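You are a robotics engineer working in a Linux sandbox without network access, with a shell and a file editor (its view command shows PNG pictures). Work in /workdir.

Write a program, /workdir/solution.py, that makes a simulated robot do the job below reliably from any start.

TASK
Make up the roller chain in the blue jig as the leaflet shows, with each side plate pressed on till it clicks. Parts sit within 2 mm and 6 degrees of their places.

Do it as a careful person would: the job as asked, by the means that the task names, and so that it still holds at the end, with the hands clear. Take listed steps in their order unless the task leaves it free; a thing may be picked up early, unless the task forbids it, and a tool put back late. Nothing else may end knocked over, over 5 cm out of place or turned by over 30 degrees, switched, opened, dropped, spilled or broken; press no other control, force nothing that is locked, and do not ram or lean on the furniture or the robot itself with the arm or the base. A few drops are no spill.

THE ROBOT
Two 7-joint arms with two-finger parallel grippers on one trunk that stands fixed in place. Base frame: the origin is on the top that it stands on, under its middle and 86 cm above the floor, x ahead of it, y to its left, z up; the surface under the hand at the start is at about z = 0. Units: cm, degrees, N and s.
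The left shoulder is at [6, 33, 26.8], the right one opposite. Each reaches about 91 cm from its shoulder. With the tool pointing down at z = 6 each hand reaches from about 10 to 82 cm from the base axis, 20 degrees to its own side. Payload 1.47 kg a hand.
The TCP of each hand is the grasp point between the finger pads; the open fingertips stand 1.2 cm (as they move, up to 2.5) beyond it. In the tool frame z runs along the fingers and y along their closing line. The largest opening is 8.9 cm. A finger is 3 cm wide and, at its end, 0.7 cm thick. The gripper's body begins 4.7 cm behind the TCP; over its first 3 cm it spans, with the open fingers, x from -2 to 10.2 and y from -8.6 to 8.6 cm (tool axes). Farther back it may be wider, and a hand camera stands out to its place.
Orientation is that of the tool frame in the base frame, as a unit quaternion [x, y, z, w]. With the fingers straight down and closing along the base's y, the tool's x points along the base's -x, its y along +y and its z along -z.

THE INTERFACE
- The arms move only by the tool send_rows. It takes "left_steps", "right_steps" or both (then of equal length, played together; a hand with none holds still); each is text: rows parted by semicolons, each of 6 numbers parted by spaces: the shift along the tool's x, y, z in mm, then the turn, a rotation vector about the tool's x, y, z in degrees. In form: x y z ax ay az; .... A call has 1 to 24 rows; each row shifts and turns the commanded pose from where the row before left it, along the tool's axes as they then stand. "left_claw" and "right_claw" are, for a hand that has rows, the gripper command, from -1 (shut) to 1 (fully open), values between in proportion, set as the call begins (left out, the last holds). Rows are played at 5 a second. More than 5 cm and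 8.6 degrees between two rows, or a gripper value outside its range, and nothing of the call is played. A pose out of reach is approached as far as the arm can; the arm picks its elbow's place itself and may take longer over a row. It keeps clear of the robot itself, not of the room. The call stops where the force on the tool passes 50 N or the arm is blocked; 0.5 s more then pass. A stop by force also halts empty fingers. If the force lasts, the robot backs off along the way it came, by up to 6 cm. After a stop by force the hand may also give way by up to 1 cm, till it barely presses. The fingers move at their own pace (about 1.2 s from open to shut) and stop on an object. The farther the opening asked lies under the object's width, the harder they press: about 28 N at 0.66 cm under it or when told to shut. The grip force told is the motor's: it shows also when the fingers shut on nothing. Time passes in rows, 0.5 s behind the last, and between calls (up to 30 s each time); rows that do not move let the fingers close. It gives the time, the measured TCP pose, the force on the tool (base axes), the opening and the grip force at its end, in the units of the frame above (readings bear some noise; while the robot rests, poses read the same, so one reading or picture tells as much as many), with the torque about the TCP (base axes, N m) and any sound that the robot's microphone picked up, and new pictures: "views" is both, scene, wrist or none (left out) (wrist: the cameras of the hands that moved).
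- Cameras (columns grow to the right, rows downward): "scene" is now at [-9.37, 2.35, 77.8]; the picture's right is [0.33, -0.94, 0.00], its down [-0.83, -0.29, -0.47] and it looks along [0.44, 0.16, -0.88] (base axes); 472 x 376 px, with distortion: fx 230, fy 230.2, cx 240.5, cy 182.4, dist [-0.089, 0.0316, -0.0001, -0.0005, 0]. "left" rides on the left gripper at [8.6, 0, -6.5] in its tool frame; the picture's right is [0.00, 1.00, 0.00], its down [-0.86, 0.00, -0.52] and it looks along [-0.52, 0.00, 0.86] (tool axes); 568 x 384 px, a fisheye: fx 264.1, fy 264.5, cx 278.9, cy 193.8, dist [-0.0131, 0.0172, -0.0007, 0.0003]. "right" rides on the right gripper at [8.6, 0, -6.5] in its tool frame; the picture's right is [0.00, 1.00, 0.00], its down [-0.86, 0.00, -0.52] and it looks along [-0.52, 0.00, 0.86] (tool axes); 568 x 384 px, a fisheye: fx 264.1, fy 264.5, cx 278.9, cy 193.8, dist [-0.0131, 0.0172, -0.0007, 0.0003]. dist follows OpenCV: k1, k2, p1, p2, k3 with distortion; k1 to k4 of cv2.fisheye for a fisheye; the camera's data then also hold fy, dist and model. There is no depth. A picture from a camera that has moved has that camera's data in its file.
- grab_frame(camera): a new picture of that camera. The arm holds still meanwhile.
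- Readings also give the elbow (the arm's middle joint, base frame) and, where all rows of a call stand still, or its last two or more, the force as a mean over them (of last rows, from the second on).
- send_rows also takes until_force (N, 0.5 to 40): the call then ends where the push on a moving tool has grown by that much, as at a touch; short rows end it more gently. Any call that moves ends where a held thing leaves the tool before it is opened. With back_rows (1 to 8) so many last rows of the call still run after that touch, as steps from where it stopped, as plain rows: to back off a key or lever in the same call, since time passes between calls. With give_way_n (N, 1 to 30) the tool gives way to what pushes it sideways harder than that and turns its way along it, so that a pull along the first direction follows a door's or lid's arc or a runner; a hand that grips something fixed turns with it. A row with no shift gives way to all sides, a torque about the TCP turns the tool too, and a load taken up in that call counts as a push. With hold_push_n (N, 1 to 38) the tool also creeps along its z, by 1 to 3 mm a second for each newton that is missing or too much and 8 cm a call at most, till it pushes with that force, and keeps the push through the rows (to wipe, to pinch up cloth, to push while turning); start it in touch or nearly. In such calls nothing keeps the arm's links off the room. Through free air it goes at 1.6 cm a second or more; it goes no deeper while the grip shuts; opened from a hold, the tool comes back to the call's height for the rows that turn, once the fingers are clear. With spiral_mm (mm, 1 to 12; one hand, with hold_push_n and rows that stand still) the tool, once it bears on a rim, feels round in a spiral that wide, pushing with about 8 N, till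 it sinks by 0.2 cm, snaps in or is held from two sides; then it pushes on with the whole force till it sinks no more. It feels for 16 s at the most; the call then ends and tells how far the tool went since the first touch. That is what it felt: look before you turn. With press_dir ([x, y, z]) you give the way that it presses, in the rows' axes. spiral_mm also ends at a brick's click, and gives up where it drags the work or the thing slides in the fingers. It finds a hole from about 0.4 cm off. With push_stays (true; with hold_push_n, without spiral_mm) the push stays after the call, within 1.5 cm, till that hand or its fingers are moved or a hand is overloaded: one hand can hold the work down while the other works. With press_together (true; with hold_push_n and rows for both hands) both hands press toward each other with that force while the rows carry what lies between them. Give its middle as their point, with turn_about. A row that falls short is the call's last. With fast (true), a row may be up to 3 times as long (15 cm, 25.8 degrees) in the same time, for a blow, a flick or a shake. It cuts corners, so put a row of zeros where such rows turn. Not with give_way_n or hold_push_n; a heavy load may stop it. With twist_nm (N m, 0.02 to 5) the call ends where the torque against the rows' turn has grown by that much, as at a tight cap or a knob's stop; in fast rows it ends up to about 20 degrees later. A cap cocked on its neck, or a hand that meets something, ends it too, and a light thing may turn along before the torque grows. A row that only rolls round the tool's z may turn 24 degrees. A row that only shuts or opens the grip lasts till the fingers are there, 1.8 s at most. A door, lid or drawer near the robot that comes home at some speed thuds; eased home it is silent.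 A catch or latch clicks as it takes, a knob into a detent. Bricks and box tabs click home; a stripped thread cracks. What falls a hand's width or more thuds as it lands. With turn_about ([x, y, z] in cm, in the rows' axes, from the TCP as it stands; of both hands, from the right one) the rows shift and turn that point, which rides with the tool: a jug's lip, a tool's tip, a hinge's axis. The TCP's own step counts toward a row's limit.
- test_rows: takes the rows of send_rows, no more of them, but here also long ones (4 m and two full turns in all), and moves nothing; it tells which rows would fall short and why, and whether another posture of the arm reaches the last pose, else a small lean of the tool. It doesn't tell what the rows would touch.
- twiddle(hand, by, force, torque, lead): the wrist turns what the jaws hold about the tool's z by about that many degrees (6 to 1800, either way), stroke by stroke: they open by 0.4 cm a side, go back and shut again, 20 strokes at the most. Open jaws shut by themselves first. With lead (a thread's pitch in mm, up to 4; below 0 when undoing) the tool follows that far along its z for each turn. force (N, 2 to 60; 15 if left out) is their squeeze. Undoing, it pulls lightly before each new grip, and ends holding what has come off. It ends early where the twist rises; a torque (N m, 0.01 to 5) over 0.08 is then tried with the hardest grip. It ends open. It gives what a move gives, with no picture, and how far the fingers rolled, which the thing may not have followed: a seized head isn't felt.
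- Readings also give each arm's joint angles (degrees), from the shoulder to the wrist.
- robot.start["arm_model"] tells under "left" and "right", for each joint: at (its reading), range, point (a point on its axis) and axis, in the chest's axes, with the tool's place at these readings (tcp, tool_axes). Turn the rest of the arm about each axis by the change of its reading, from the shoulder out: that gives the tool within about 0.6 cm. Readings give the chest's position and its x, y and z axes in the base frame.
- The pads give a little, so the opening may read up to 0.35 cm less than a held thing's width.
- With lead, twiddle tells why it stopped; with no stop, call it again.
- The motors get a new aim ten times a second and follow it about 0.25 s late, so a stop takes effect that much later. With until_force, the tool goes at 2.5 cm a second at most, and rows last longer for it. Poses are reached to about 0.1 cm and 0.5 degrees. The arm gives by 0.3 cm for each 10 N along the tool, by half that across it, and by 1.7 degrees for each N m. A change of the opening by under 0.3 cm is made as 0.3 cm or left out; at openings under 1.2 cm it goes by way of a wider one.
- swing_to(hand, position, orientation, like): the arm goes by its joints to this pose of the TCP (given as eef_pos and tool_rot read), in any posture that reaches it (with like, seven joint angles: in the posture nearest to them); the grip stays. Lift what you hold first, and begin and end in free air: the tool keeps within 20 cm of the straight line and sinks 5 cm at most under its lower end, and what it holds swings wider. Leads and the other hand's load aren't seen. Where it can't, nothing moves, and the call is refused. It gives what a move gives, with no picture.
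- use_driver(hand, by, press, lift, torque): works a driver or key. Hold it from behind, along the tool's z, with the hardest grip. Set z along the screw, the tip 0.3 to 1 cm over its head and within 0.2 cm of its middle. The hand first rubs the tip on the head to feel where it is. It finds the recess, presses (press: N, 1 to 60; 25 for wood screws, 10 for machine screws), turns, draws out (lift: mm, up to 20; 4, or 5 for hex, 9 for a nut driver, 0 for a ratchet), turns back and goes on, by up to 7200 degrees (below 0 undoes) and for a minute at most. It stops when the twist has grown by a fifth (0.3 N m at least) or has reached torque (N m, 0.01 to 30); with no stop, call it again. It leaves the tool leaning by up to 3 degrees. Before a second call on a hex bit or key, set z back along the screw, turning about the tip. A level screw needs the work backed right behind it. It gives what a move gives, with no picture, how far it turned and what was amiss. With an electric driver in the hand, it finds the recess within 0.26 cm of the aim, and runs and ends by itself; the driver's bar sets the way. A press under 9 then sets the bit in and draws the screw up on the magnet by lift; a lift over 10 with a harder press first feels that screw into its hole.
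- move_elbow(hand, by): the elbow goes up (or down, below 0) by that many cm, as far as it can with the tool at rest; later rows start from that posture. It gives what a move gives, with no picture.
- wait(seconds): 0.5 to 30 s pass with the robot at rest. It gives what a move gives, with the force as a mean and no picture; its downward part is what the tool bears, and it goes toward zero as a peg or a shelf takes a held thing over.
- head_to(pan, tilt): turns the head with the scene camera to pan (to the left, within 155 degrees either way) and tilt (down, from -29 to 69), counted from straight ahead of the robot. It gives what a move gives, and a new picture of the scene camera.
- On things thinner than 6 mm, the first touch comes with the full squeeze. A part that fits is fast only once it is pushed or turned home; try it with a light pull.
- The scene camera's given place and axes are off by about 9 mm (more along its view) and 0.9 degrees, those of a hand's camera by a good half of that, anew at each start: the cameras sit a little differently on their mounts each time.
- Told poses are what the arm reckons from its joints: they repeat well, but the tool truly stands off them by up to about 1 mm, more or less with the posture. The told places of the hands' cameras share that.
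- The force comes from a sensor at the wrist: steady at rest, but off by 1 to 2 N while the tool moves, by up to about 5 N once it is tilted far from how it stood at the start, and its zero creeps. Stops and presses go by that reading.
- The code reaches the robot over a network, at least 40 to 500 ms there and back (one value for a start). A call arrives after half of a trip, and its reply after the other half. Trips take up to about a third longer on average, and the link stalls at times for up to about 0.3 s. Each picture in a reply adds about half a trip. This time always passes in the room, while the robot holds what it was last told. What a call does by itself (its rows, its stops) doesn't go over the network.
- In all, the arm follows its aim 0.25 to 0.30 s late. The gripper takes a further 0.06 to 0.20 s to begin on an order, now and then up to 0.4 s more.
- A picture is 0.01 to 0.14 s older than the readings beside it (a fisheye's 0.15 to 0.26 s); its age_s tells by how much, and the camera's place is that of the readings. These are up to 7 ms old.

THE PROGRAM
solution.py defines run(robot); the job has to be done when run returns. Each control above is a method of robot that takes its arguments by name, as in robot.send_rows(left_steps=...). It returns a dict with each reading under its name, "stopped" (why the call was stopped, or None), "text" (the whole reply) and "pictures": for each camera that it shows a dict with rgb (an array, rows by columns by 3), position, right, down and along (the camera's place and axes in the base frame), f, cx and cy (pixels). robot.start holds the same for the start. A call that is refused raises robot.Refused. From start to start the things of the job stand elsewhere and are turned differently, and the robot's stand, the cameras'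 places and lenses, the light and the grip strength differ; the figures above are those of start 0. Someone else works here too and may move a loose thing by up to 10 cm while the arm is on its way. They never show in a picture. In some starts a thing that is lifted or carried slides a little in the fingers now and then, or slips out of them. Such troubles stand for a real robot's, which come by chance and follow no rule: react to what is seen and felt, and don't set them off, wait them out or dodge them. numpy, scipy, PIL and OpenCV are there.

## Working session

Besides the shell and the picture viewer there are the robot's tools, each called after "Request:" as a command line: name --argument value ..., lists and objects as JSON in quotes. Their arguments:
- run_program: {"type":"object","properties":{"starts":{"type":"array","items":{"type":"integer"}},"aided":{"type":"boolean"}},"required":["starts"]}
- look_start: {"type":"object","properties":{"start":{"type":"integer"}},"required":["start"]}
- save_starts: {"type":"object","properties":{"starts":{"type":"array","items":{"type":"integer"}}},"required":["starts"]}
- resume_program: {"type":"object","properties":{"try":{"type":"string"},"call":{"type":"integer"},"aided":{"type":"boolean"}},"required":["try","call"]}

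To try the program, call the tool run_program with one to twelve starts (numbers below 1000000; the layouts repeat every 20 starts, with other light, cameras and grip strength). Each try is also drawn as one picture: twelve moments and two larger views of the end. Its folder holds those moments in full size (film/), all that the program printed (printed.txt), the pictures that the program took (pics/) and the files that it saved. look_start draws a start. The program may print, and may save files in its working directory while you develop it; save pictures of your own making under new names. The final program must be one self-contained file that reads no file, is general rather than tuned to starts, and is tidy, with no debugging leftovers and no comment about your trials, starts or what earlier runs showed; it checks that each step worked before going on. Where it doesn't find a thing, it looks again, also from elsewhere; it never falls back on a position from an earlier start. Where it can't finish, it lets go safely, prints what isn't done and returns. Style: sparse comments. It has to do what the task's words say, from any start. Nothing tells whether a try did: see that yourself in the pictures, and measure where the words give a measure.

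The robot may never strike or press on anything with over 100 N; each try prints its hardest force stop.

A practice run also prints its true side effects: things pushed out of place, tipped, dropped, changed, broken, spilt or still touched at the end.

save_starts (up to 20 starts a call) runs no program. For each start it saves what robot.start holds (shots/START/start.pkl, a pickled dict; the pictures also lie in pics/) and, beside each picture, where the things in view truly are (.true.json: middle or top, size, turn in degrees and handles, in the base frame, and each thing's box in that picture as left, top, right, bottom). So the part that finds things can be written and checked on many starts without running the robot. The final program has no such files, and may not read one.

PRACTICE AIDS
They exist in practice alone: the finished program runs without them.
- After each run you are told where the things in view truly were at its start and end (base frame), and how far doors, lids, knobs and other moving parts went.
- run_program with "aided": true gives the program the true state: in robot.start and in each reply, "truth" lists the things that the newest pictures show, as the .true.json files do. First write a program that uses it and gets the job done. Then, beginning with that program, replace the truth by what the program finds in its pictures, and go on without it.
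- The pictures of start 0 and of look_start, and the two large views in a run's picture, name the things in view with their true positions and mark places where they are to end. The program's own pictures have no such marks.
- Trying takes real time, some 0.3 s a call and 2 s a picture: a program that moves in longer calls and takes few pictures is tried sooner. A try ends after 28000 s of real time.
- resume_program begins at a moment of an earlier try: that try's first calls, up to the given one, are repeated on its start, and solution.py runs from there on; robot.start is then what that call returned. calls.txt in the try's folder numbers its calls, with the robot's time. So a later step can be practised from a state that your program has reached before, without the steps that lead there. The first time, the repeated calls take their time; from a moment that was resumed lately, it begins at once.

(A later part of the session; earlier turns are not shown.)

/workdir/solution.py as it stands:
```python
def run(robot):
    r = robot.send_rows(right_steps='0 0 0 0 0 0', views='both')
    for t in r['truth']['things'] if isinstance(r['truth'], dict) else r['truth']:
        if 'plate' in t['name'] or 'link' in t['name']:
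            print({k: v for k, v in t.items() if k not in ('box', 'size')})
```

View /workdir/pics/m.png

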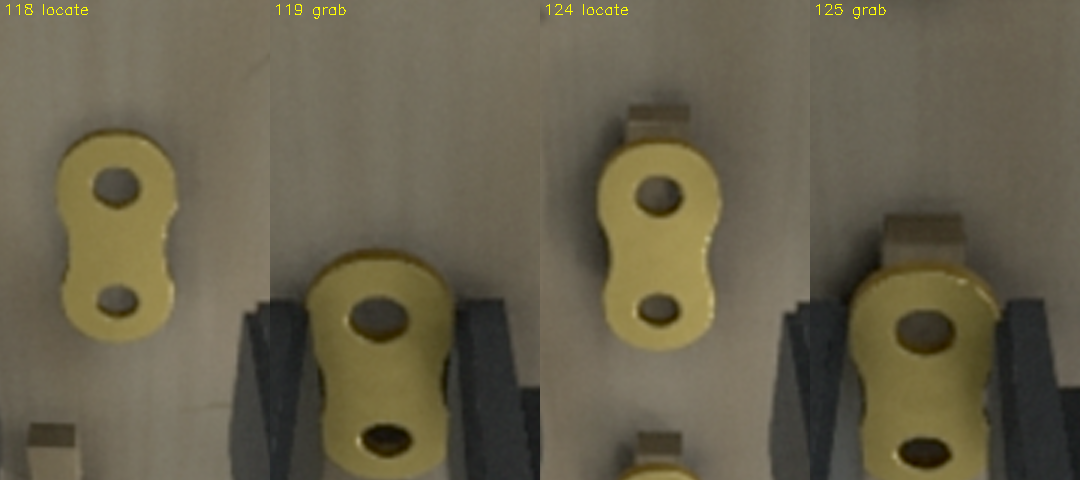

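```bash
cd /workdir && cat dev/build.sh && wc -l dev/p*.py && sh dev/build.sh && wc -l solution.py && ls
```

```text
cd /workdir
if [ "$1" = final ]; then cat dev/p[1-9]_*.py | grep -v '#D$' > solution.py; else cat dev/p[1-9]_*.py dev/p0_debug.py > solution.py; fi
if [ "$1" = sab ]; then echo "SABOTAGE = $2  #D" >> solution.py; fi
python3 -m py_compile solution.py && wc -l solution.py
   36 dev/p0_debug.py
  390 dev/p1_vision.py
  219 dev/p2_find.py
  256 dev/p3_arm.py
  538 dev/p4_job.py
 1439 total
1439 solution.py
1439 solution.py
__pycache__
dev
dev_v1
ov.py
pics
runs
shots
solution.py
start0
```

```bash
cd /workdir && cat dev/p4_job.py
```

```text
# ---------------------------------------------------------------- the job

STEPS = ([(PIN_LINK, k * PITCH) for k in (-2, 0, 2)] + [(ROLLER_LINK, k * PITCH) for k in (-3, -1, 1, 3)]
         + [(SIDE_PLATE, k * PITCH) for k in (-2, 0, 2)])
PIN_TOP = PIN_LENGTH - THICK
SEAT = {PIN_LINK: -THICK, ROLLER_LINK: 0.0, SIDE_PLATE: ROLLER_HEIGHT}
ENTRY = {PIN_LINK: THICK, ROLLER_LINK: PIN_TOP, SIDE_PLATE: PIN_TOP - ROLLER_HEIGHT}
FINGERTIPS_AT = {PIN_LINK: 0.8, ROLLER_LINK: 0.12, SIDE_PLATE: -0.2}
CARRY = PIN_TOP + 2.3
NUDGES = [((0, 0), (0, 0), (-1, 0)), ((0, 0), (1, 0), (0, -1), (0, 1))]
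LOOKOUTS = [(0, 2, 13), (5, 7, 15), (-5, -2, 12)]


class Job:
    def __init__(self, robot):
        self.robot = robot
        self.arms = self.left, self.right = Arm(robot, 'left'), Arm(robot, 'right')
        self.arm = None
        self.jig = pose(UP * 5)
        self.loose = []
        self.placed = {}
        self.clicked = {}
        self.clicks_before = 0
        self.unsure = True
        self.fruitless = 0
        self.fumbles = 0

    @property
    def board(self):
        return Board(self.jig)

    @property
    def clear(self):
        """The TCP height at which empty fingers pass over everything that stands on the board."""
        return self.jig[2, 3] + PIN_TOP + 3.5

    @property
    def clicks(self):
        return self.left.clicks + self.right.clicks

    def open_steps(self, shape=None):
        return [step for step in STEPS if step not in self.placed and shape in (None, step[0])]

    def things(self, but=None):
        return [(JIG, self.jig)] + [(step[0], self.jig @ T) for step, T in self.placed.items() if step != but]

    def known(self):
        return self.things() + [(part.shape, part.T) for part in self.loose]

    def clutter(self):
        return np.concatenate([self.board.fixtures()] + [apply(T, shape.points) for shape, T in self.known()])

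    def obstacles(self):
        return np.r_[self.clutter(), self.board.surroundings()]

    def slot(self, shape, x):
        return self.jig @ shift(x, 0, SEAT[shape])

    def over_jig(self, x, y, z, yaw):
        return tool_at(apply(self.jig, np.array([x, y, z])), heading(self.jig) + yaw)

    def lengthwise(self, *points):
        """0 or 180: the hand's heading along the jig that twists the wrist least at these points."""
        points = points or [self.jig[:3, 3]]
        return min((0, 180), key=lambda yaw: max(abs(self.arm.twist(p, heading(self.jig) + yaw)) for p in points))

    def facing(self, T, yaw):
        """The same pose of a part, its x turned towards yaw unless that twists the wrist too far."""
        def cost(T):
            return abs(wrap(heading(T) - yaw)) + 1000 * (abs(self.arm.twist(T[:3, 3], heading(T))) > 140)
        return min((T, T @ turn('z', 180)), key=cost)

    def ease(self, arm, *points):
        """How well this arm suits a move between the points; above all it has to reach the first."""
        margins = [min(arm.margin(p), 3.0) for p in points]
        return min(margins) + 100 * min(margins[0] - 0.7, 0) + 0.3 * (arm is self.arm) + 0.001 * arm.margin(points[0])

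    # ------------------------------------------------------------ getting ready

    def park(self, arm):
        spot = arm.shoulder * [1, 1, 0] + [24, 22 if arm is self.left else 0, 26]
        yaw = heading(arm.T) if abs(arm.twist(spot, heading(arm.T))) < 120 else arm.azimuth(spot)
        arm.travel(tool_at(spot, yaw), self.clear + 5)
        if arm is self.left:
            # Its shoulder housing juts out to one side and would be in the right hand's way.
            arm.turn_shoulder(15.0)

    def use(self, arm):
        if arm is not self.arm:
            self.park(self.left if arm is self.right else self.right)
            self.arm = arm
        if not (arm.calibrated or self.calibrate(0) or self.calibrate(3)):
            raise Trouble('the jig could not be measured')

    def lookouts(self):
        yield [View(picture) for picture in self.robot.start['pictures'].values()]
        for arm in self.arms:
            self.park(arm)
        for pan in (0, 40, -40):
            yield [View(self.robot.head_to(pan=pan, tilt=55)['pictures']['scene'])]
        for arm in self.arms:
            for y in (-18, 10):
                arm.travel(tool_at(arm.shoulder * [1, 1, 0] + [26, y, 26], 0), 26)
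                yield [arm.look()]

    def locate_jig(self):
        for views in self.lookouts():
            found = [f for view in views for f in find_jig(view, 4.0)]
            if not found:
                continue
            votes = [sum(0.5 - m for m, U in found if norm((U - T)[:3, 3]) < 5) - misfit for misfit, T in found]
            self.jig = found[int(np.argmax(votes))][1]
            try:
                return self.use(min(self.arms, key=lambda arm: arm.radius(self.jig[:3, 3])))
            except Trouble:
                self.arm = None
        raise Trouble('the jig was not found')

    def calibrate(self, back):
        """Find how the hand's camera sits on its mount, from views of the jig all round."""
        arm, yaw, others = self.arm, self.lengthwise(), self.things()[1:]
        arm.mount = np.eye(4)
        arm.travel(arm.within_reach(self.over_jig(0, 0, 17, yaw) @ shift(-2 - back)), self.clear + 5, opening=WIDE)
        views = [arm.look()]
        found = [T for _, T in find_jig(views[0], self.jig[2, 3]) if norm((T - self.jig)[:3, 3]) < 12]
        fits = [fit(views, JIG, T, [2, 2, 2, 1, 1, 3], others, reaches=(r, r, 5, 3, 2, 1.5))
                for r in (6, 12) for T in found + [self.jig]]
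        jig = max(fits, key=lambda T: views[0].agreement(JIG, T, others))
        if views[0].agreement(JIG, jig, others) < 0.55:
            return False
        jig = level(jig[:3, 3], heading(jig))
        middle = arm.within_reach(tool_at(jig[:3, 3] + 8 * UP, heading(jig) + yaw), 9)
        twist = arm.twist(middle[:3, 3], heading(middle))
        near, far = sorted((-180, -90, 90, 180), key=lambda angle: abs(twist + angle))[:2]
        moves = [shift(-4, 0, 1.5), shift(4, 0, 1.5), turn('y', -18), turn('y', 22)]
        moves += [turn('z', -angle) for angle in (np.sign(near) * 15, np.sign(near) * 45, near, far)]
        for move in moves:
            arm.travel(middle @ move, self.clear)
            views.append(arm.look())
            jig = fit(views, JIG, jig, [1, 1, 1, 0, 0, 2], others, reaches=(12, 8, 5, 3, 2), calibrate=True)
            arm.mount = views[0].mount
        jig = fit(views, JIG, jig, [1, 1, 1, 0, 0, 2], others, reaches=(2, 1.5, 1.5), calibrate=True)
        log('CALIBRATED', jig, views[0].mount, [v.agreement(JIG, jig, others) for v in views])  #D
        arm.mount, arm.calibrated = views[0].mount, min(v.agreement(JIG, jig, others) for v in views) > 0.55
        if arm.calibrated:
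            self.jig = jig
        return arm.calibrated

    # ------------------------------------------------------------ keeping track of the parts

    def survey(self):
        """Note the parts that stand ready on the board; returns the pictures."""
        arm, yaw, others = self.arm, self.lengthwise(), self.things()[1:]
        ahead, y, z = LOOKOUTS[self.fruitless % len(LOOKOUTS)]
        self.loose, views = [], []
        for x in sorted((-21, 0, 21), key=lambda x: x * np.sign(self.jig[1, 3] - arm.T[1, 3])):
            arm.travel(arm.within_reach(self.over_jig(x + ahead, y, z, yaw)), self.clear + 3, opening=WIDE)
            views.append(arm.look())
        jig = fit(views, JIG, self.jig, [1, 1, 0, 0, 0, 1], others, reaches=(10, 7, 4, 2, 1.5))
        self.jig = max((self.jig, jig), key=lambda T: sum(view.agreement(JIG, T, others) for view in views))
        for view in views:
            for shapes in ([PIN_LINK, ROLLER_LINK], [SIDE_PLATE]):
                for part in find_parts(view, self.board, shapes):
                    same = [p for p in self.loose if norm((p.middle - part.middle)[:2]) < 2]
                    if all(p.score < part.score for p in same):
                        self.loose = [p for p in self.loose if p not in same] + [part]
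        log('SURVEY', *['%s(%.1f %.1f %d %.2f)' % (p.shape.name[0], *apply(inv(self.jig), p.middle)[:2], heading(p.T), p.score) for p in self.loose])  #D
        return views

    def strays(self, views, shape):
        """Where something of the shape's colour is not accounted for, the likeliest places first."""
        board = self.board
        # Steel hardly shows against the jig's pockets, so the jig is always worth a closer look.
        found = [(0.5, apply(self.jig, np.array([x, 0, 1.0]))) for x in (-5, 5)]
        for view in views:
            for area, place, _ in patches(view, board.unexplained(view, shape.colour, self.known()), board.z + 1):
                z = board.z + 2.5 if board.over_jig(place) else board.z + 1 if board.holds(place) else 1.0
                place = view.on_plane(view.project(place), z)[0]
                if min(arm.radius(place) for arm in self.arms) > 13:
                    found.append((min(area, 8, 200 / area) * (1 if board.holds(place) else 0.05), place))
        places = []
        while found:
            votes = [sum(w for w, q in found if norm((q - p)[:2]) < 2.5) + weight for weight, p in found]
            places.append(found[int(np.argmax(votes))][1])
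            found = [f for f in found if norm((f[1] - places[-1])[:2]) > 3]
        log('strays', *[apply(inv(self.jig), p) for p in places[:5]])  #D
        return places

    def lacks(self, shape):
        return sum(part.shape is shape for part in self.loose) < len(self.open_steps(shape))

    def gather(self, shape):
        """Look the board over, and fetch back a part of this shape that is not standing ready."""
        self.use(self.arm)
        views = self.survey()
        for step in self.open_steps(shape):
            if self.lacks(shape):
                log('ADOPT?', step[1])  #D
                self.confirm(step, shift(step[1], 0, SEAT[shape]))
        if self.lacks(shape):
            if any(self.rescue(shape, place) for place in self.strays(views, shape)[:4]):
                return
            self.fruitless += 1
            if self.fruitless % len(LOOKOUTS):
                return
        self.unsure = False
        for (kind, x), seat in list(self.placed.items()):
            pinned = any(SEAT[other] > SEAT[kind] and abs(at - x) < 1.5 * PITCH for other, at in self.placed)
            if not (pinned or kind is SIDE_PLATE or self.confirm((kind, x), seat)):
                log('STRUCK OFF', kind.name, x)  #D
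                self.unsure = True

    def confirm(self, step, seat):
        """Count the step as done if, and only if, its part is seen at seat (in the jig's frame)."""
        self.placed.pop(step, None)
        arm, shape, others = self.arm, step[0], self.things()
        expected = self.facing(self.jig @ seat, heading(arm.T))
        above = tool_at([*expected[:2, 3], self.clear + 1.5], heading(expected)) @ shift(-1.5)
        arm.travel(arm.within_reach(above, 0.5), self.clear + 1.5, opening=6)
        view = arm.look()
        T = fit([view], shape, expected, [0.1, 0.1, 0.1, 0, 0, 2], others, reaches=(4, 2, 1.5))
        share = view.share(self.board.coloured(view, shape.colour), shape, T)
        log('placed', shape.name[0], inv(expected) @ T, view.agreement(shape, T, others), 'share', share)  #D
        if view.agreement(shape, T, others) > 0.55 and share > 0.4 and norm((T - expected)[:3, 3]) < 0.3:
            self.placed[step] = seat
        return step in self.placed

    def views_round(self, place):
        arm, obstacles = self.arm, self.obstacles()
        spot = arm.within_reach(pose([*place[:2], self.clear + 2.5]), 3)[:3, 3]
        tools = [tool_at(spot, arm.azimuth(spot) + twist) for twist in range(-120, 121, 30)]
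        tools = [T for T in tools if clearance(T, WIDE, WIDE, obstacles) > 0.5 and arm.reaches(T, T[2, 3])]
        if arm.twist(arm.T[:3, 3], heading(arm.T)) > 0:
            tools.reverse()
        views = []
        for T in tools if len(tools) < 3 else (tools[0], tools[len(tools) // 2], tools[-1]):
            arm.travel(T, T[2, 3], opening=WIDE)
            views.append(arm.look())
        return views

    def rescue(self, shape, place):
        """Move a part that cannot be taken as it lies onto the bare board; returns whether there was one."""
        self.unsure = True
        self.use(max(self.arms, key=lambda arm: self.ease(arm, place)))
        arm, views = self.arm, self.views_round(place)
        part = views and find_askew(views, self.board, shape, place, self.known())
        if not part:
            return False
        ways = [way for way in best_pinches(arm, part, self.obstacles()) if arm.reaches(way[0], self.clear + 2.5)]
        if ways:
            way = ways[self.fumbles % len(ways)]
            log('pinch', len(ways), *['%s %.2f' % kv for kv in _notes[way[0].tobytes()].items()])  #D
            self.fumbles += 1
            self.pinch(part, *way)
        return bool(ways)

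    def pinch(self, part, tool, opening, width):
        arm, back = self.arm, tool @ shift(z=-5)
        if not arm.travel(back, self.clear + 2.5, opening=opening):
            return
        if arm.close_on(tool, part.shape is SIDE_PLATE):
            log('pinched', arm.opening, arm.T[:3, 3] - tool[:3, 3])  #D
            if arm.opening > max(0.2, width - 2.5):
                arm.load, self.fumbles = Load(part.shape, arm.T, part.T), 0
                arm.rise(1.0, step=0.4)
                return self.set_down()
            arm.open(opening)
        arm.move(back, step=1.5)

    def free_places(self, load, hand):
        """Poses that put hand's origin on the bare board, the roomiest and handiest first."""
        local = grid(span(-26, 26, 2), span(-8, 12, 2), -JIG_HEIGHT)
        spots = apply(self.jig, local)
        room = np.minimum(cKDTree(self.clutter()[:, :2]).query(spots[:, :2])[0], 3.6)
        home = max(self.arms, key=lambda arm: arm.margin(self.jig[:3, 3]))
        reach = np.minimum(np.minimum(self.arm.margin(spots), home.margin(spots) + 1), 5)
        cost = 0.01 * norm(spots - self.arm.T[:3, 3], axis=1) - 3 * room - 0.5 * reach + 0.3 * (local[:, 1] < -5)
        if load.tilt_at(0) > TIPPING:
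            # Near an end of the board and leaning outwards, there is room to try again.
            up = (FINGERS_DOWN @ load.held)[:3, 2]
            yaws = 180 * (local[:, 0] < 0) - np.degrees(np.arctan2(up[1], up[0]))
            cost += 0.03 * abs(local[:, 1] - 2) - 0.08 * abs(local[:, 0])
        else:
            yaws = np.full(len(spots), -heading(hand @ load.held))
        options = [(c + extra, level(spot, heading(self.jig) + yaw + more)) for c, spot, yaw in zip(cost, spots, yaws)
                   for more, extra in ((0, 0), (180, 1.0 * (load.tilt_at(0) > TIPPING)), (90, 2), (-90, 2))]
        return [T for _, T in sorted(options, key=lambda option: option[0] + 0.001 * abs(
            wrap(heading(option[1]) - heading(self.arm.T))))]

    def set_down(self):
        """Put the held part on the bare board, as nearly upright as the hand can."""
        arm, load, obstacles = self.arm, self.arm.load, self.obstacles()
        pitch = load.righting_pitch()
        hand = FINGERS_DOWN @ turn('y', pitch)
        lowest = apply(hand, np.r_[apply(load.held, load.shape.points), grid((-1.5, 1.5), 0, fingertip(arm.opening))])
        middle = apply(hand @ load.held, load.shape.middle)
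        hand = shift(-middle[0], -middle[1], -lowest[:, 2].min()) @ hand
        clear, opening = self.jig[2, 3] + CARRY + hand[2, 3], min(arm.opening + 1.5, WIDE)
        for T in self.free_places(load, hand)[:400]:
            goal = T @ hand
            # Steeply pitched fingers have to point away from the shoulder, or the wrist flips over.
            if (abs(arm.twist(goal[:3, 3], heading(goal))) < (70 if pitch > 20 else 135)
                    and clearance(raised(goal, 0.4), opening, arm.opening, obstacles) > 0.3
                    and arm.reaches(goal, clear) and arm.travel(raised(goal, 2.2), clear, step=2.5)):
                arm.descend(2.6, 3)
                log('SET DOWN', inv(self.jig) @ T, 'pitch', pitch, 'short', arm.T[2, 3] - goal[2, 3])  #D
                arm.open(opening)
                arm.move(arm.aim @ shift(z=-4), step=1.5)
                self.loose.append(Part(load.shape, level(T[:3, 3], heading(goal @ load.held))))
                return
        raise Trouble('there is no room to set a %s down' % load.shape.name)

    # ------------------------------------------------------------ making up the chain

    def grasp(self, part):
        tips = max(part.T[2, 3] + FINGERTIPS_AT[part.shape], min(part.T[2, 3], self.board.z) + 0.06)
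        return tool_at([*part.T[:2, 3], tips + fingertip(part.shape.width)], heading(part.T))

    def locate(self, part, top):
        """Fix the part's pose from the view above it and a nearer one; returns whether it stands level."""
        shape, arm = part.shape, self.arm
        arm.move(raised(self.grasp(part), 4.4), raised(self.grasp(part), 3.4), step=2.5)
        views, ray, fits = [top, arm.look()], part.middle - top.camera[:3, 3], []
        for rise in (0, STAND_HEIGHT) if shape is SIDE_PLATE else (0,):
            T = pose(ray * (self.board.z + rise - part.T[2, 3]) / ray[2]) @ part.T
            fits.append(settle(views, shape, T, (0.3, 0.3, 0.15, 0, 0, 3), reaches=(3, 2, 1.5, 1.5)))
        part.T = max(fits, key=lambda T: sum(view.agreement(shape, T) for view in views))
        lean = tilt(settle(views, shape, part.T, (0.3, 0.3, 0.15, 5, 5, 3), reaches=(2, 1.5, 1.5)))
        log('part', shape.name[0], inv(self.jig) @ part.T, [v.agreement(shape, part.T) for v in views], 'lean', lean)  #D
        return min(view.agreement(shape, part.T) for view in views) > 0.55 and lean < 6

    def grab(self, part, obstacles):
        arm, shape, goal = self.arm, part.shape, self.grasp(part)
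        for opening in shape.width + np.array([1.5, 0.9]):
            if clearance(raised(goal, 0.1), opening, shape.width, obstacles) > 0.1:
                break
        else:
            log('NO ROOM')  #D
            return False
        if opening < arm.opening - 0.3:
            arm.open(opening)
        if arm.move(raised(goal, 0.8), step=0.4, until_force=5):
            if arm.close_on(goal, shape is SIDE_PLATE and part.T[2, 3] < self.board.z + STAND_HEIGHT / 2):
                if abs(arm.opening - shape.width) < 0.25:
                    view = arm.look()
                    centred = level([*view.tool[:2, 3], 0], heading(view.tool))
                    along = apply(inv(centred), part.T[:3, 3])
                    T = settle([view], shape, centred @ shift(along[0], 0, along[2]), (0.05, 0.1, 0, 0, 0, 0.4),
                               reaches=(4, 2, 1.5, 1.5))
                    arm.load = Load(shape, view.tool, T, view)
                    return True
                arm.open(opening)
        log('GRAB FAILED', arm.T[:3, 3] - goal[:3, 3], arm.opening)  #D
        arm.rise(4)
        return False

    def pick(self, shape, x):
        """Take the handiest part of this shape; returns whether it is now in the fingers."""
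        slot = self.slot(shape, x)[:3, 3]
        arm, part = max(((arm, part) for arm in self.arms for part in self.loose if part.shape is shape),
                        key=lambda c: self.ease(c[0], c[1].middle, slot) - 0.002 * norm(c[1].middle - slot))
        self.use(arm)
        self.loose.remove(part)
        part.T = self.facing(part.T, heading(self.jig) + self.lengthwise(slot, part.middle))
        above, opening, obstacles = raised(self.grasp(part), 5.0) @ shift(-5), shape.width + 1.5, self.obstacles()
        if min(clearance(T, opening, opening, obstacles) for T in (above, raised(self.grasp(part), 3.4))) > 0.2:
            arm.travel(above, self.clear, opening=opening)
            top = arm.look()
            near = np.zeros(top.blueness.shape, np.uint8)
            cv2.circle(near, tuple(int(v) for v in top.project(part.middle)), 90, 1, -1)
            seen = [p for p in find_parts(top, self.board, [shape], near > 0) if norm(p.middle - part.middle) < 2]
            if seen:
                part = Part(shape, self.facing(seen[0].T, heading(arm.T)))
                if self.locate(part, top) and self.grab(part, obstacles):
                    return True
            elif top.share(self.board.coloured(top, shape.colour), shape, part.T) < 0.3:
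                log('gone')  #D
                self.unsure = True
                return False
        log('AWKWARD')  #D
        self.rescue(shape, part.middle)
        return False

    def aim(self, shape, x, views):
        """Where the part is to sit, from the jig and the pins as pictured; None if the jig is not where it was."""
        others = self.things()[1:]
        jig = fit(views, JIG, self.jig, [0.3, 0.3, 0.3, 0.2, 0.2, 0.5], others, reaches=(7, 4, 2, 1.5, 1.5))
        log('jig', inv(self.jig) @ jig, [v.agreement(JIG, jig, others) for v in views])  #D
        if max(view.agreement(JIG, jig, others) for view in views) < 0.35:
            self.arm.calibrated, self.unsure = False, True
            return None
        self.jig, tips = jig, []
        for end in ENDS:
            tip = np.array([x + end, 0, 0])
            for step in self.placed:
                if step[0] is PIN_LINK and shape is not PIN_LINK and abs(step[1] - tip[0]) < PITCH:
                    T = fit(views[:1], PIN_LINK, jig @ self.placed[step], [0.04, 0.04, 0, 0, 0, 1],
                            self.things(step), reaches=(3, 2, 1.5))
                    tip = apply(inv(jig) @ T, np.array([tip[0] - step[1], 0, 0]))
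            tips.append(tip * [1, 1, 0])
        run = tips[1] - tips[0]
        return jig @ level((tips[0] + tips[1]) / 2 + SEAT[shape] * UP, np.degrees(np.arctan2(run[1], run[0])))

    def insert(self, seat, nudges):
        """Feel the held part into its seat; returns whether it went in."""
        arm, load = self.arm, self.arm.load
        entry = ENTRY[load.shape]
        nudge, home, force = (0.06, 0.16, 4) if load.shape is PIN_LINK else (0.1, 0.4, 8)
        for dx, dy in nudges:
            goal = load.tool_for(seat @ shift(nudge * dx - 0.03, nudge * dy))
            if not all(arm.move(raised(goal, entry + gap), step=1.0, pause=1) for gap in (0.65, 0.45, 0.3, 0.15)):
                return False
            arm.descend(entry + 0.45, force, step=0.08)
            short = arm.T[2, 3] - goal[2, 3]
            log('INSERT', load.shape.name[0], dx, dy, apply(inv(goal), arm.T[:3, 3]), arm.force)  #D
            if home < short < (0.45 if load.shape is PIN_LINK else entry - 0.4):
                arm.send([STILL] * 2, hold_push_n=force + 2, spiral_mm=2)
                short = arm.T[2, 3] - goal[2, 3]
                log('SPIRAL', apply(inv(goal), arm.T[:3, 3]), arm.force)  #D
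            # A link that is well onto its pins is let go: drawn back, it could take a pin link along.
            if short < max(home, entry - 0.6):
                return True
            arm.rise(entry + 0.8 - short, step=0.5)
        return False

    def place(self, shape, x):
        arm, load = self.arm, self.arm.load
        self.clicks_before = self.clicks
        arm.rise(1.0, step=0.5)
        for nudges in NUDGES if arm.margin(self.slot(shape, x)[:3, 3]) > 0.3 else ():
            high = raised(load.tool_for(self.facing(self.slot(shape, x), heading(arm.T))), CARRY - SEAT[shape])
            arm.travel(high @ shift(-5), high[2, 3], step=2.5)
            views = [arm.look()]
            if load.slid(views[0]):
                log('SLID')  #D
                break
            arm.move(high, raised(high, -1.4), step=2.5)
            views.append(arm.look())
            seat = None if load.slid(views[1]) else self.aim(shape, x, views)
            if seat is None:
                log('SLID or no aim')  #D
                break
            if self.insert(self.facing(seat, heading(arm.T)), nudges):
                arm.open(shape.width + 1.2)
                arm.rise(self.clear - arm.T[2, 3])
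                if not self.confirm((shape, x), inv(self.jig) @ seat):
                    log('NOT SEATED')  #D
                    self.unsure = True
                return
        else:
            log('MISSED')  #D
            self.unsure = True
        self.set_down()

    def press(self, x):
        """Press a side plate home with the shut fingertips, between its two pins; returns whether it clicked."""
        top = apply(self.jig @ self.placed[SIDE_PLATE, x], UP * (THICK + fingertip(0)))
        self.use(max(self.arms, key=lambda arm: min(arm.margin(top), 0.3) + 0.1 * (arm is self.arm)))
        arm = self.arm
        yaw = min((heading(self.jig) + t for t in (-90, 90)), key=lambda yaw: abs(arm.twist(top, yaw)))
        for across in (0, -0.3, 0.3):
            goal = tool_at(top, yaw) @ shift(across)
            arm.travel(raised(goal, 1.5), self.clear, opening=0)
            if all(arm.move(raised(goal, gap), step=1.0) for gap in (1.0, 0.8, 0.6)):
                arm.descend(1.0, 4)
                log('touch', arm.T[:3, 3] - goal[:3, 3])  #D
                pushed = np.zeros(6)
                while norm(pushed) < 5 and arm.force[2] < (12 if self.clicks > self.clicks_before else 43):
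                    # The arm gives sideways under load, so each step also yields to the side force.
                    row = np.r_[arm.T[:3, :3].T @ np.r_[arm.force[:2] * 0.018, -0.12], 0, 0, 0]
                    pushed += row
                    if arm.send([row]):
                        break
                log('PRESS', arm.T[:3, 3] - goal[:3, 3], arm.force, self.clicks > self.clicks_before, pushed[:3])  #D
                arm.send([-pushed / 4] * 4)
            arm.move(raised(goal, 3), step=1.5)
            if self.clicks > self.clicks_before:
                return True
        return False

    def advance(self):
        """Do the next thing that the job needs."""
        for shape, x in self.placed:
            if shape is SIDE_PLATE and x not in self.clicked:
                self.clicked[x] = self.press(x)
                return
        shape, x = self.open_steps()[0]
        if self.unsure or not any(part.shape is shape for part in self.loose):
            self.gather(shape)
        elif self.pick(shape, x):
            sabotage(self, shape, x)  #D
            self.place(shape, x)

    def work(self):
        self.locate_jig()
        most, idle = 0, 0
        while self.open_steps() or len(self.clicked) < 3:
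            try:
                self.advance()
            except Dropped:
                log('DROPPED')  #D
                self.unsure = True
            most, idle = (len(self.placed), 0) if len(self.placed) > most else (most, idle + 1)
            if idle > 16:
                raise Trouble('no %s could be brought to its place' % self.open_steps()[0][0].name)

    def withdraw(self):
        arm = self.arm
        if arm is None:
            return
        try:
            if arm.load:
                self.set_down()
        except (Trouble, self.robot.Refused):
            if arm.load:
                arm.descend(arm.T[2, 3] - self.board.z, 3)
                arm.open(arm.opening + 1.5)
        arm.rise(max(0.0, self.clear - arm.T[2, 3]))
        arm.move(raised(arm.aim, max(0.0, self.clear + 8 - arm.T[2, 3])), opening=WIDE)
        arm.look()  #D

    def undone(self):
        missing = ['%s at %+.1f cm along the jig is not in place' % (shape.name, x) for shape, x in self.open_steps()]
        return missing + ['side plate at %+.1f cm did not click' % x for shape, x in self.placed
                          if shape is SIDE_PLATE and not self.clicked.get(x)]


def run(robot):
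    job = Job(robot)
    try:
        job.work()
    except (Trouble, robot.Refused) as trouble:
        print('Stopped:', trouble)
    job.withdraw()
    for line in job.undone():
        print('Not done:', line)
```

```bash
cd /workdir && cat dev/p3_arm.py dev/p0_debug.py
```

```text
# ---------------------------------------------------------------- arms

class Trouble(Exception):
    pass


class Dropped(Trouble):
    pass


FINGERS_DOWN = turn('x', 180)
STILL = np.zeros(6)
WIDE = 8.9
TIPPING = 40
HAND_BOXES = np.array([((-2, 0, -7.7), (10.2, 6, -4.7)), ((-4.5, 0, -24), (4.5, 6, -7.7)),
                       ((4.5, 0, -16), (11, 6, -7.7)), ((-12, 0, -36), (9, 9, -24))])


def raised(T, height):
    return shift(z=height) @ T


def tool_at(p, yaw):
    """Fingers down, the camera's side towards yaw."""
    return level(p, yaw) @ FINGERS_DOWN


def clearance(tool, opening, width, points):
    """How far the hand keeps from the points as it closes from opening to width; below 0 it hits them."""
    boxes = np.r_[finger_boxes(opening), HAND_BOXES]
    boxes[0, 0, 1], boxes[0, 1, 2], boxes[3, 1, 1] = width / 2 - 0.1, fingertip(width) - 0.15, opening / 2 + 4.2
    local = apply(inv(tool), points)
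    local[:, 1] = abs(local[:, 1])
    local = local[local[:, 1] < 13]
    return min(np.maximum(low - local, local - high).max(1).min(initial=1.0) for low, high in boxes)


class Arm:
    def __init__(self, robot, side):
        self.robot, self.side = robot, side
        self.mount = np.eye(4)
        self.calibrated = False
        self.load = None
        self.clicks = 0
        self.read(robot.start, fresh=True)
        self.camera = inv(self.T) @ camera_pose(robot.start['pictures'][side])
        self.shoulder = np.array(robot.start['arm_model'][side]['point'][0])

    def read(self, reply, fresh=False):
        self.reply = reply
        self.T = pose(reply[self.side + '_eef_pos'], Rot.from_quat(reply[self.side + '_tool_rot']))
        self.opening = reply[self.side + '_grip_width']
        self.force = np.array(reply[self.side + '_contact_force'])
        self.joints = reply[self.side + '_joint angles']
        self.clicks += any(word in str(reply.get('heard')) for word in ('snap', 'click'))
        if fresh:
            self.aim, self.readings = self.T, 1

    def check_load(self):
        if self.load and (self.opening < 0.15 or 'left the tool' in str(self.reply.get('stopped'))):
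            self.load = None
            raise Dropped('a part slipped out of the fingers')

    def azimuth(self, p):
        return np.degrees(np.arctan2(p[1] - self.shoulder[1], p[0] - self.shoulder[0]))

    def twist(self, p, yaw):
        """About how far the last joint stands from its middle with the hand at p, heading yaw."""
        return wrap(yaw - self.azimuth(p))

    def radius(self, p):
        return norm((p - self.shoulder)[..., :2], axis=-1)

    def margin(self, p):
        """How far p lies inside the ring that the hand reaches with its fingers down."""
        return np.minimum(self.radius(p) - 17.0, 72.0 - self.radius(p))

    def within_reach(self, T, margin=7.0):
        out = (T[:3, 3] - self.shoulder) * [1, 1, 0]
        return pose(unit(out) * np.clip(norm(out), 17.0 + margin, 72.0 - margin) - out) @ T

    def steps(self, rows):
        return {self.side + '_steps': '; '.join(' '.join('%.3f' % v for v in np.r_[r[:3] * 10, r[3:]]) for r in rows)}

    def send(self, rows, opening=None, **options):
        """Play the rows; returns why they were stopped, if they were."""
        if opening is not None:
            options[self.side + '_claw'] = float(np.clip(2 * opening / WIDE - 1, -1, 1))
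        before, stopped = self.aim, None
        while rows and not stopped:
            self.read(self.robot.send_rows(**self.steps(rows[:24]), **options))
            log_reply(self)  #D
            for row in rows[:24]:
                self.aim = self.aim @ from_vector(row)
            rows, stopped = rows[24:], self.reply['stopped']
        # The joints stick a little, so the commanded pose is reckoned from several readings.
        off = to_vector(inv(self.aim) @ self.T)
        astray = norm(off[:3]) > 0.2 or norm(off[3:]) > 1
        if stopped or norm(self.force) < 3 or norm(off[:3]) > 0.2 + 0.04 * norm(self.force):
            fresh = stopped or astray or norm((self.aim - before)[:3, 3]) > 6
            self.readings = 1 if fresh else min(self.readings + 1, 4)
            self.aim = self.aim @ from_vector(off / self.readings)
        self.check_load()
        return stopped

    def rows_through(self, goals, step, swing=8):
        rows, here = [], self.aim
        for goal in goals:
            travel, spin = goal[:3, 3] - here[:3, 3], to_vector(inv(here) @ goal)[3:]
            count = int(max(1, np.ceil(norm(travel) / step), np.ceil(norm(spin) / swing)))
            last = here
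            for share in np.arange(1, count + 1) / count:
                T = pose(travel * share) @ here @ from_vector(np.r_[0, 0, 0, spin * share])
                rows.append(to_vector(inv(last) @ T))
                last = T
            here = goal
        return rows

    def move(self, *goals, step=3.5, pause=0, **options):
        """Go through the poses in straight lines; returns whether the last was reached."""
        stopped = self.send(self.rows_through(goals, step) + [STILL] * pause, **options)
        off = to_vector(inv(goals[-1]) @ self.T)
        return not stopped and norm(off[:3]) < 0.5 and norm(off[3:]) < 2

    def route(self, goal, clear):
        """Up to the height clear, across, and down to the goal, never twisting past the wrist's stop."""
        height = max(clear, min(self.T[2, 3], goal[2, 3]))
        start, end = (raised(T, max(0.0, height - T[2, 3])) for T in (self.aim, goal))
        way = [start] if height > self.aim[2, 3] + 0.05 else []
        twists = [self.twist(T[:3, 3], heading(T)) for T in (start, end)]
        if norm((end - start)[:2, 3]) > 10 or abs(twists[1] - twists[0]) > 90:
            middle = self.within_reach(pose((start + end)[:3, 3] / 2), min(7.0, self.margin(end[:3, 3]) + 3))[:3, 3]
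            way.append(tool_at(middle, self.azimuth(middle) + np.mean(twists)))
        if height > goal[2, 3] + 0.05:
            way.append(end)
        return way + [goal]

    def reaches(self, goal, clear):
        rows = self.rows_through(self.route(goal, clear), step=20, swing=40)
        return 'every row is in reach' in self.robot.test_rows(**self.steps(rows))['text']

    def travel(self, goal, clear, **options):
        if self.T[2, 3] > clear - 0.5 and abs(self.joints[2]) > 30 and self.margin(self.T[:3, 3]) > 3:
            self.read(self.robot.move_elbow(hand=self.side, by=25), fresh=True)
        return self.move(*self.route(goal, clear), **options)

    def turn_shoulder(self, angle):
        """With the hand at rest, bring the first joint to this angle by turning the third against it."""
        like = list(self.joints)
        like[0], like[2] = angle, like[2] + like[0] - angle
        self.read(self.robot.swing_to(hand=self.side, position=self.reply[self.side + '_eef_pos'],
                                      orientation=self.reply[self.side + '_tool_rot'], like=like), fresh=True)
        log('SHOULDER', like, self.joints)  #D

    def descend(self, depth, force, step=0.125):
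        """Feel straight down; returns whether something was touched."""
        count = int(np.clip(np.ceil(depth / step), 1, 24))
        row = np.r_[self.T[:3, :3].T @ (-UP * depth / count), 0, 0, 0]
        return bool(self.send([row] * count, until_force=force))

    def rise(self, height, step=1.5):
        self.move(raised(self.aim, height), step=step)

    def close_on(self, goal, low):
        """Ease the fingers round a part, if it lies low till they touch the ground, and shut them."""
        self.move(goal, step=0.25, until_force=5)
        if norm((self.T - goal)[:3, 3]) > 0.3:
            return False
        if low:
            self.descend(0.35, 2.5, step=0.05)
        self.send([STILL], opening=0)
        return True

    def open(self, opening):
        self.load = None
        self.send([STILL], opening=opening)

    def look(self):
        self.read(self.robot.wait(seconds=0.5))
        self.check_load()
        picture = self.robot.grab_frame(camera=self.side)['pictures'][self.side]
        view = View(picture, self.mount, camera_pose(picture) @ inv(self.camera), self.opening)
        log_view(self, view)  #D
        return view


class Load:
    """A part in the fingers: its pose in the tool's frame and, given a view, how it looked when taken."""

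    def __init__(self, shape, tool, T, view=None):
        self.shape, self.held = shape, inv(tool) @ T
        if view is not None:
            self.agreement, self.seen = view.agreement(shape, T), self.measure(view)

    def measure(self, view):
        T = view.tool @ self.held
        return inv(T) @ settle([view], self.shape, T, (0.3, 0.03, 0.3, 0, 5, 0.3), reaches=(4, 3, 2, 1.5))

    def slid(self, view):
        T = view.tool @ self.held
        points, _, normals = view.contour(self.shape, T)
        now, then = (view.project(apply(T @ offset, points)) for offset in (self.measure(view), self.seen))
        pixels = np.sqrt(np.mean(((now - then) * normals).sum(1) ** 2))
        log('held', self.shape.name[0], self.agreement, view.agreement(self.shape, T), 'px', pixels)  #D
        return pixels > 0.6 or view.agreement(self.shape, T) < 0.7 * self.agreement

    def tool_for(self, T):
        """The upright tool pose that puts the part at T."""
        yaw = heading(T @ inv(self.held))
        return tool_at(T[:3, 3] - apply(tool_at((0, 0, 0), yaw), self.held[:3, 3]), yaw)

    def tilt_at(self, pitch):
        angle = tilt(FINGERS_DOWN @ turn('y', pitch) @ self.held)
        return angle if self.shape is PIN_LINK else min(angle, 180 - angle)

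    def righting_pitch(self):
        """How far to pitch the hand so that the part, let go, comes to stand upright; 0 if it cannot."""
        pitch = min(range(-15, 56, 5), key=lambda pitch: max(self.tilt_at(pitch), 20) + 0.1 * abs(pitch))
        return pitch if self.tilt_at(pitch) < TIPPING else 0


def pinches(part, frame, obstacles):
    """Ways to take the part with the tool turned like frame: merit, tool pose, opening and width gripped."""
    load = Load(part.shape, frame, part.T)
    askew = max(load.tilt_at(load.righting_pitch()), 25)
    x, y, z = local = apply(load.held, part.shape.points).T
    for along, tip in grid(span(-1.8, 1.8, 0.6), z.max() - np.arange(-0.24, 2.1, 0.15)):
        padded = (abs(x - along) < 1.4) & (z < tip - 0.03)
        if padded.sum() < 8:
            continue
        low, high = y[padded].min(), y[padded].max()
        ends = np.array([local[:, padded & (abs(y - side) < 0.08)].mean(1) for side in (low, high)])
        bite = min((tip - ends[:, 2]).min(), (1.5 - abs(ends[:, 0] - along)).min(), 0.6)
        skew = np.degrees(np.arctan2(norm((ends[1] - ends[0])[::2]), high - low))
        lever = abs(ends[:, 0].mean())
        opening = 2 * abs(y[z < tip + 0.1] - (low + high) / 2).max() + 1.0
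        tool = frame @ shift(along, (low + high) / 2, tip - fingertip(high - low))
        room = min(clearance(tool, opening, high - low, obstacles), 0.25)
        merit = (10 * room + 3 * bite - 10 * max(0.2 - bite, 0) - 0.05 * max(skew, 10) - 0.1 * (abs(along) + lever)
                 - 0.13 * min(askew, TIPPING) - 0.01 * (180 - tilt(frame)))
        _notes[tool.tobytes()] = dict(merit=merit, yaw=heading(frame), pitch=tilt(frame) - 180, along=along, room=room, bite=bite, skew=skew, askew=askew, w=high - low)  #D
        if room > -0.05 and bite > 0.05:
            yield merit, tool, opening, high - low


def best_pinches(arm, part, obstacles):
    """The best way to take a part, however it lies, for each attitude of the hand; the best of all first."""
    obstacles = obstacles[norm(obstacles - part.middle, axis=1) < 40]
    found = []
    for yaw, pitch in grid(heading(part.T) + np.arange(4) * 90, (12, 0, -12, -24)):
        if abs(arm.twist(part.middle, yaw)) < 170:
            ways = pinches(part, tool_at(part.middle, yaw) @ turn('y', pitch), obstacles)
            found += sorted(ways, key=lambda way: -way[0])[:1]
    return [way[1:] for way in sorted(found, key=lambda way: -way[0])]
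import json as _json, sys as _sys, time as _time  #D
_log = open('log.txt', 'w'); _views = open('views.jsonl', 'w'); _count = [0, 0]  #D
def _fmt(a):  #D
    if isinstance(a, np.ndarray) and a.shape == (4, 4): a = to_vector(a)  #D
    if isinstance(a, (np.ndarray, list, tuple)): return '[' + ' '.join(_fmt(b) for b in a) + ']'  #D
    return '%.2f' % a if isinstance(a, (float, np.floating)) else str(a)  #D
def log(*a): print(*[_fmt(b) for b in a], file=_log, flush=True)  #D
def log_reply(arm):  #D
    r = arm.reply; _count[1] = r['t']  #D
    extra = [l for l in r['text'].split('\n') if not l.startswith(('t:', 'left_', 'right_', 'chest', 'head pan', 'left joints', 'right joints')) and 'changed by as much' not in l]  #D
    if extra: log('  NOTE t=%.1f' % r['t'], _sys._getframe(2).f_code.co_name, arm.T[:3, 3], ' | '.join(extra)[:200])  #D
def log_view(arm, view):  #D
    log('  view', _count[0], 't=%.1f' % arm.reply['t'], _sys._getframe(2).f_code.co_name, arm.side, 'w', arm.opening, 'q', *[int(q) for q in arm.joints]); _count[0] += 1  #D
    print(_json.dumps(dict(tool=view.tool.tolist(), opening=view.opening, mount=view.mount.tolist(), by=_sys._getframe(2).f_code.co_name)), file=_views, flush=True)  #D
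_notes = {}  #D
SABOTAGE = False  #D
_rng = []  #D
def sabotage(job, shape, x):  #D
    if not SABOTAGE: return  #D
    if not _rng: _rng.extend([np.random.default_rng(int(job.robot.start['pictures']['left']['rgb'].sum())), set()])  #D
    rng, done = _rng; arm = job.arm; k = STEPS.index((shape, x))  #D
    if k in done or k not in SABOTAGE: return  #D
    done.add(k); kind = rng.choice(KINDS[shape.name[0]]); load = arm.load  #D
    here = apply(inv(job.jig), arm.T[:3, 3]); pitch = roll = 0; yaw = rng.uniform(-25, 25); h = 3.8  #D
    if kind == 'stand': p = here[:2] + [rng.uniform(-1.5, 1.5), rng.choice([-1, 1]) * rng.uniform(.6, 1.4)]; h = 2  #D
    if kind == 'jig': p = [x + rng.uniform(-3, 3), rng.uniform(-2, 2)]  #D
    if kind == 'edge': p = [x + rng.uniform(-3, 3), rng.choice([-1, 1]) * rng.uniform(2.7, 4.8)]  #D
    if kind == 'topple': p = [np.sign(here[0]) * 15.5, rng.uniform(-4, 8)]; roll = rng.choice([-1, 1]) * 55; h = 7  #D
    if kind == 'other':  #D
        o = [q for q in job.loose if q.shape is not SIDE_PLATE] or job.loose or [Part(shape, job.jig)]; p = apply(inv(job.jig), o[rng.integers(len(o))].middle)[:2] + rng.uniform(-1.8, 1.8, 2)  #D
    T = job.facing(job.jig @ level([*p, h], yaw), heading(arm.T)); arm.rise(1.0)  #D
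    goal = load.tool_for(T); arm.travel(goal, job.jig[2, 3] + 7.5)  #D
    if roll: arm.move(goal @ turn('x', roll))  #D
    arm.open(WIDE); log('SABOTAGE', shape.name, kind, p, yaw); arm.move(raised(goal, 3))  #D
    raise Dropped('test')  #D
KINDS = dict(p=['jig', 'edge', 'topple', 'other'], r=['jig', 'jig', 'edge', 'topple', 'other'], s=['stand', 'stand', 'jig', 'edge'])  #D
```

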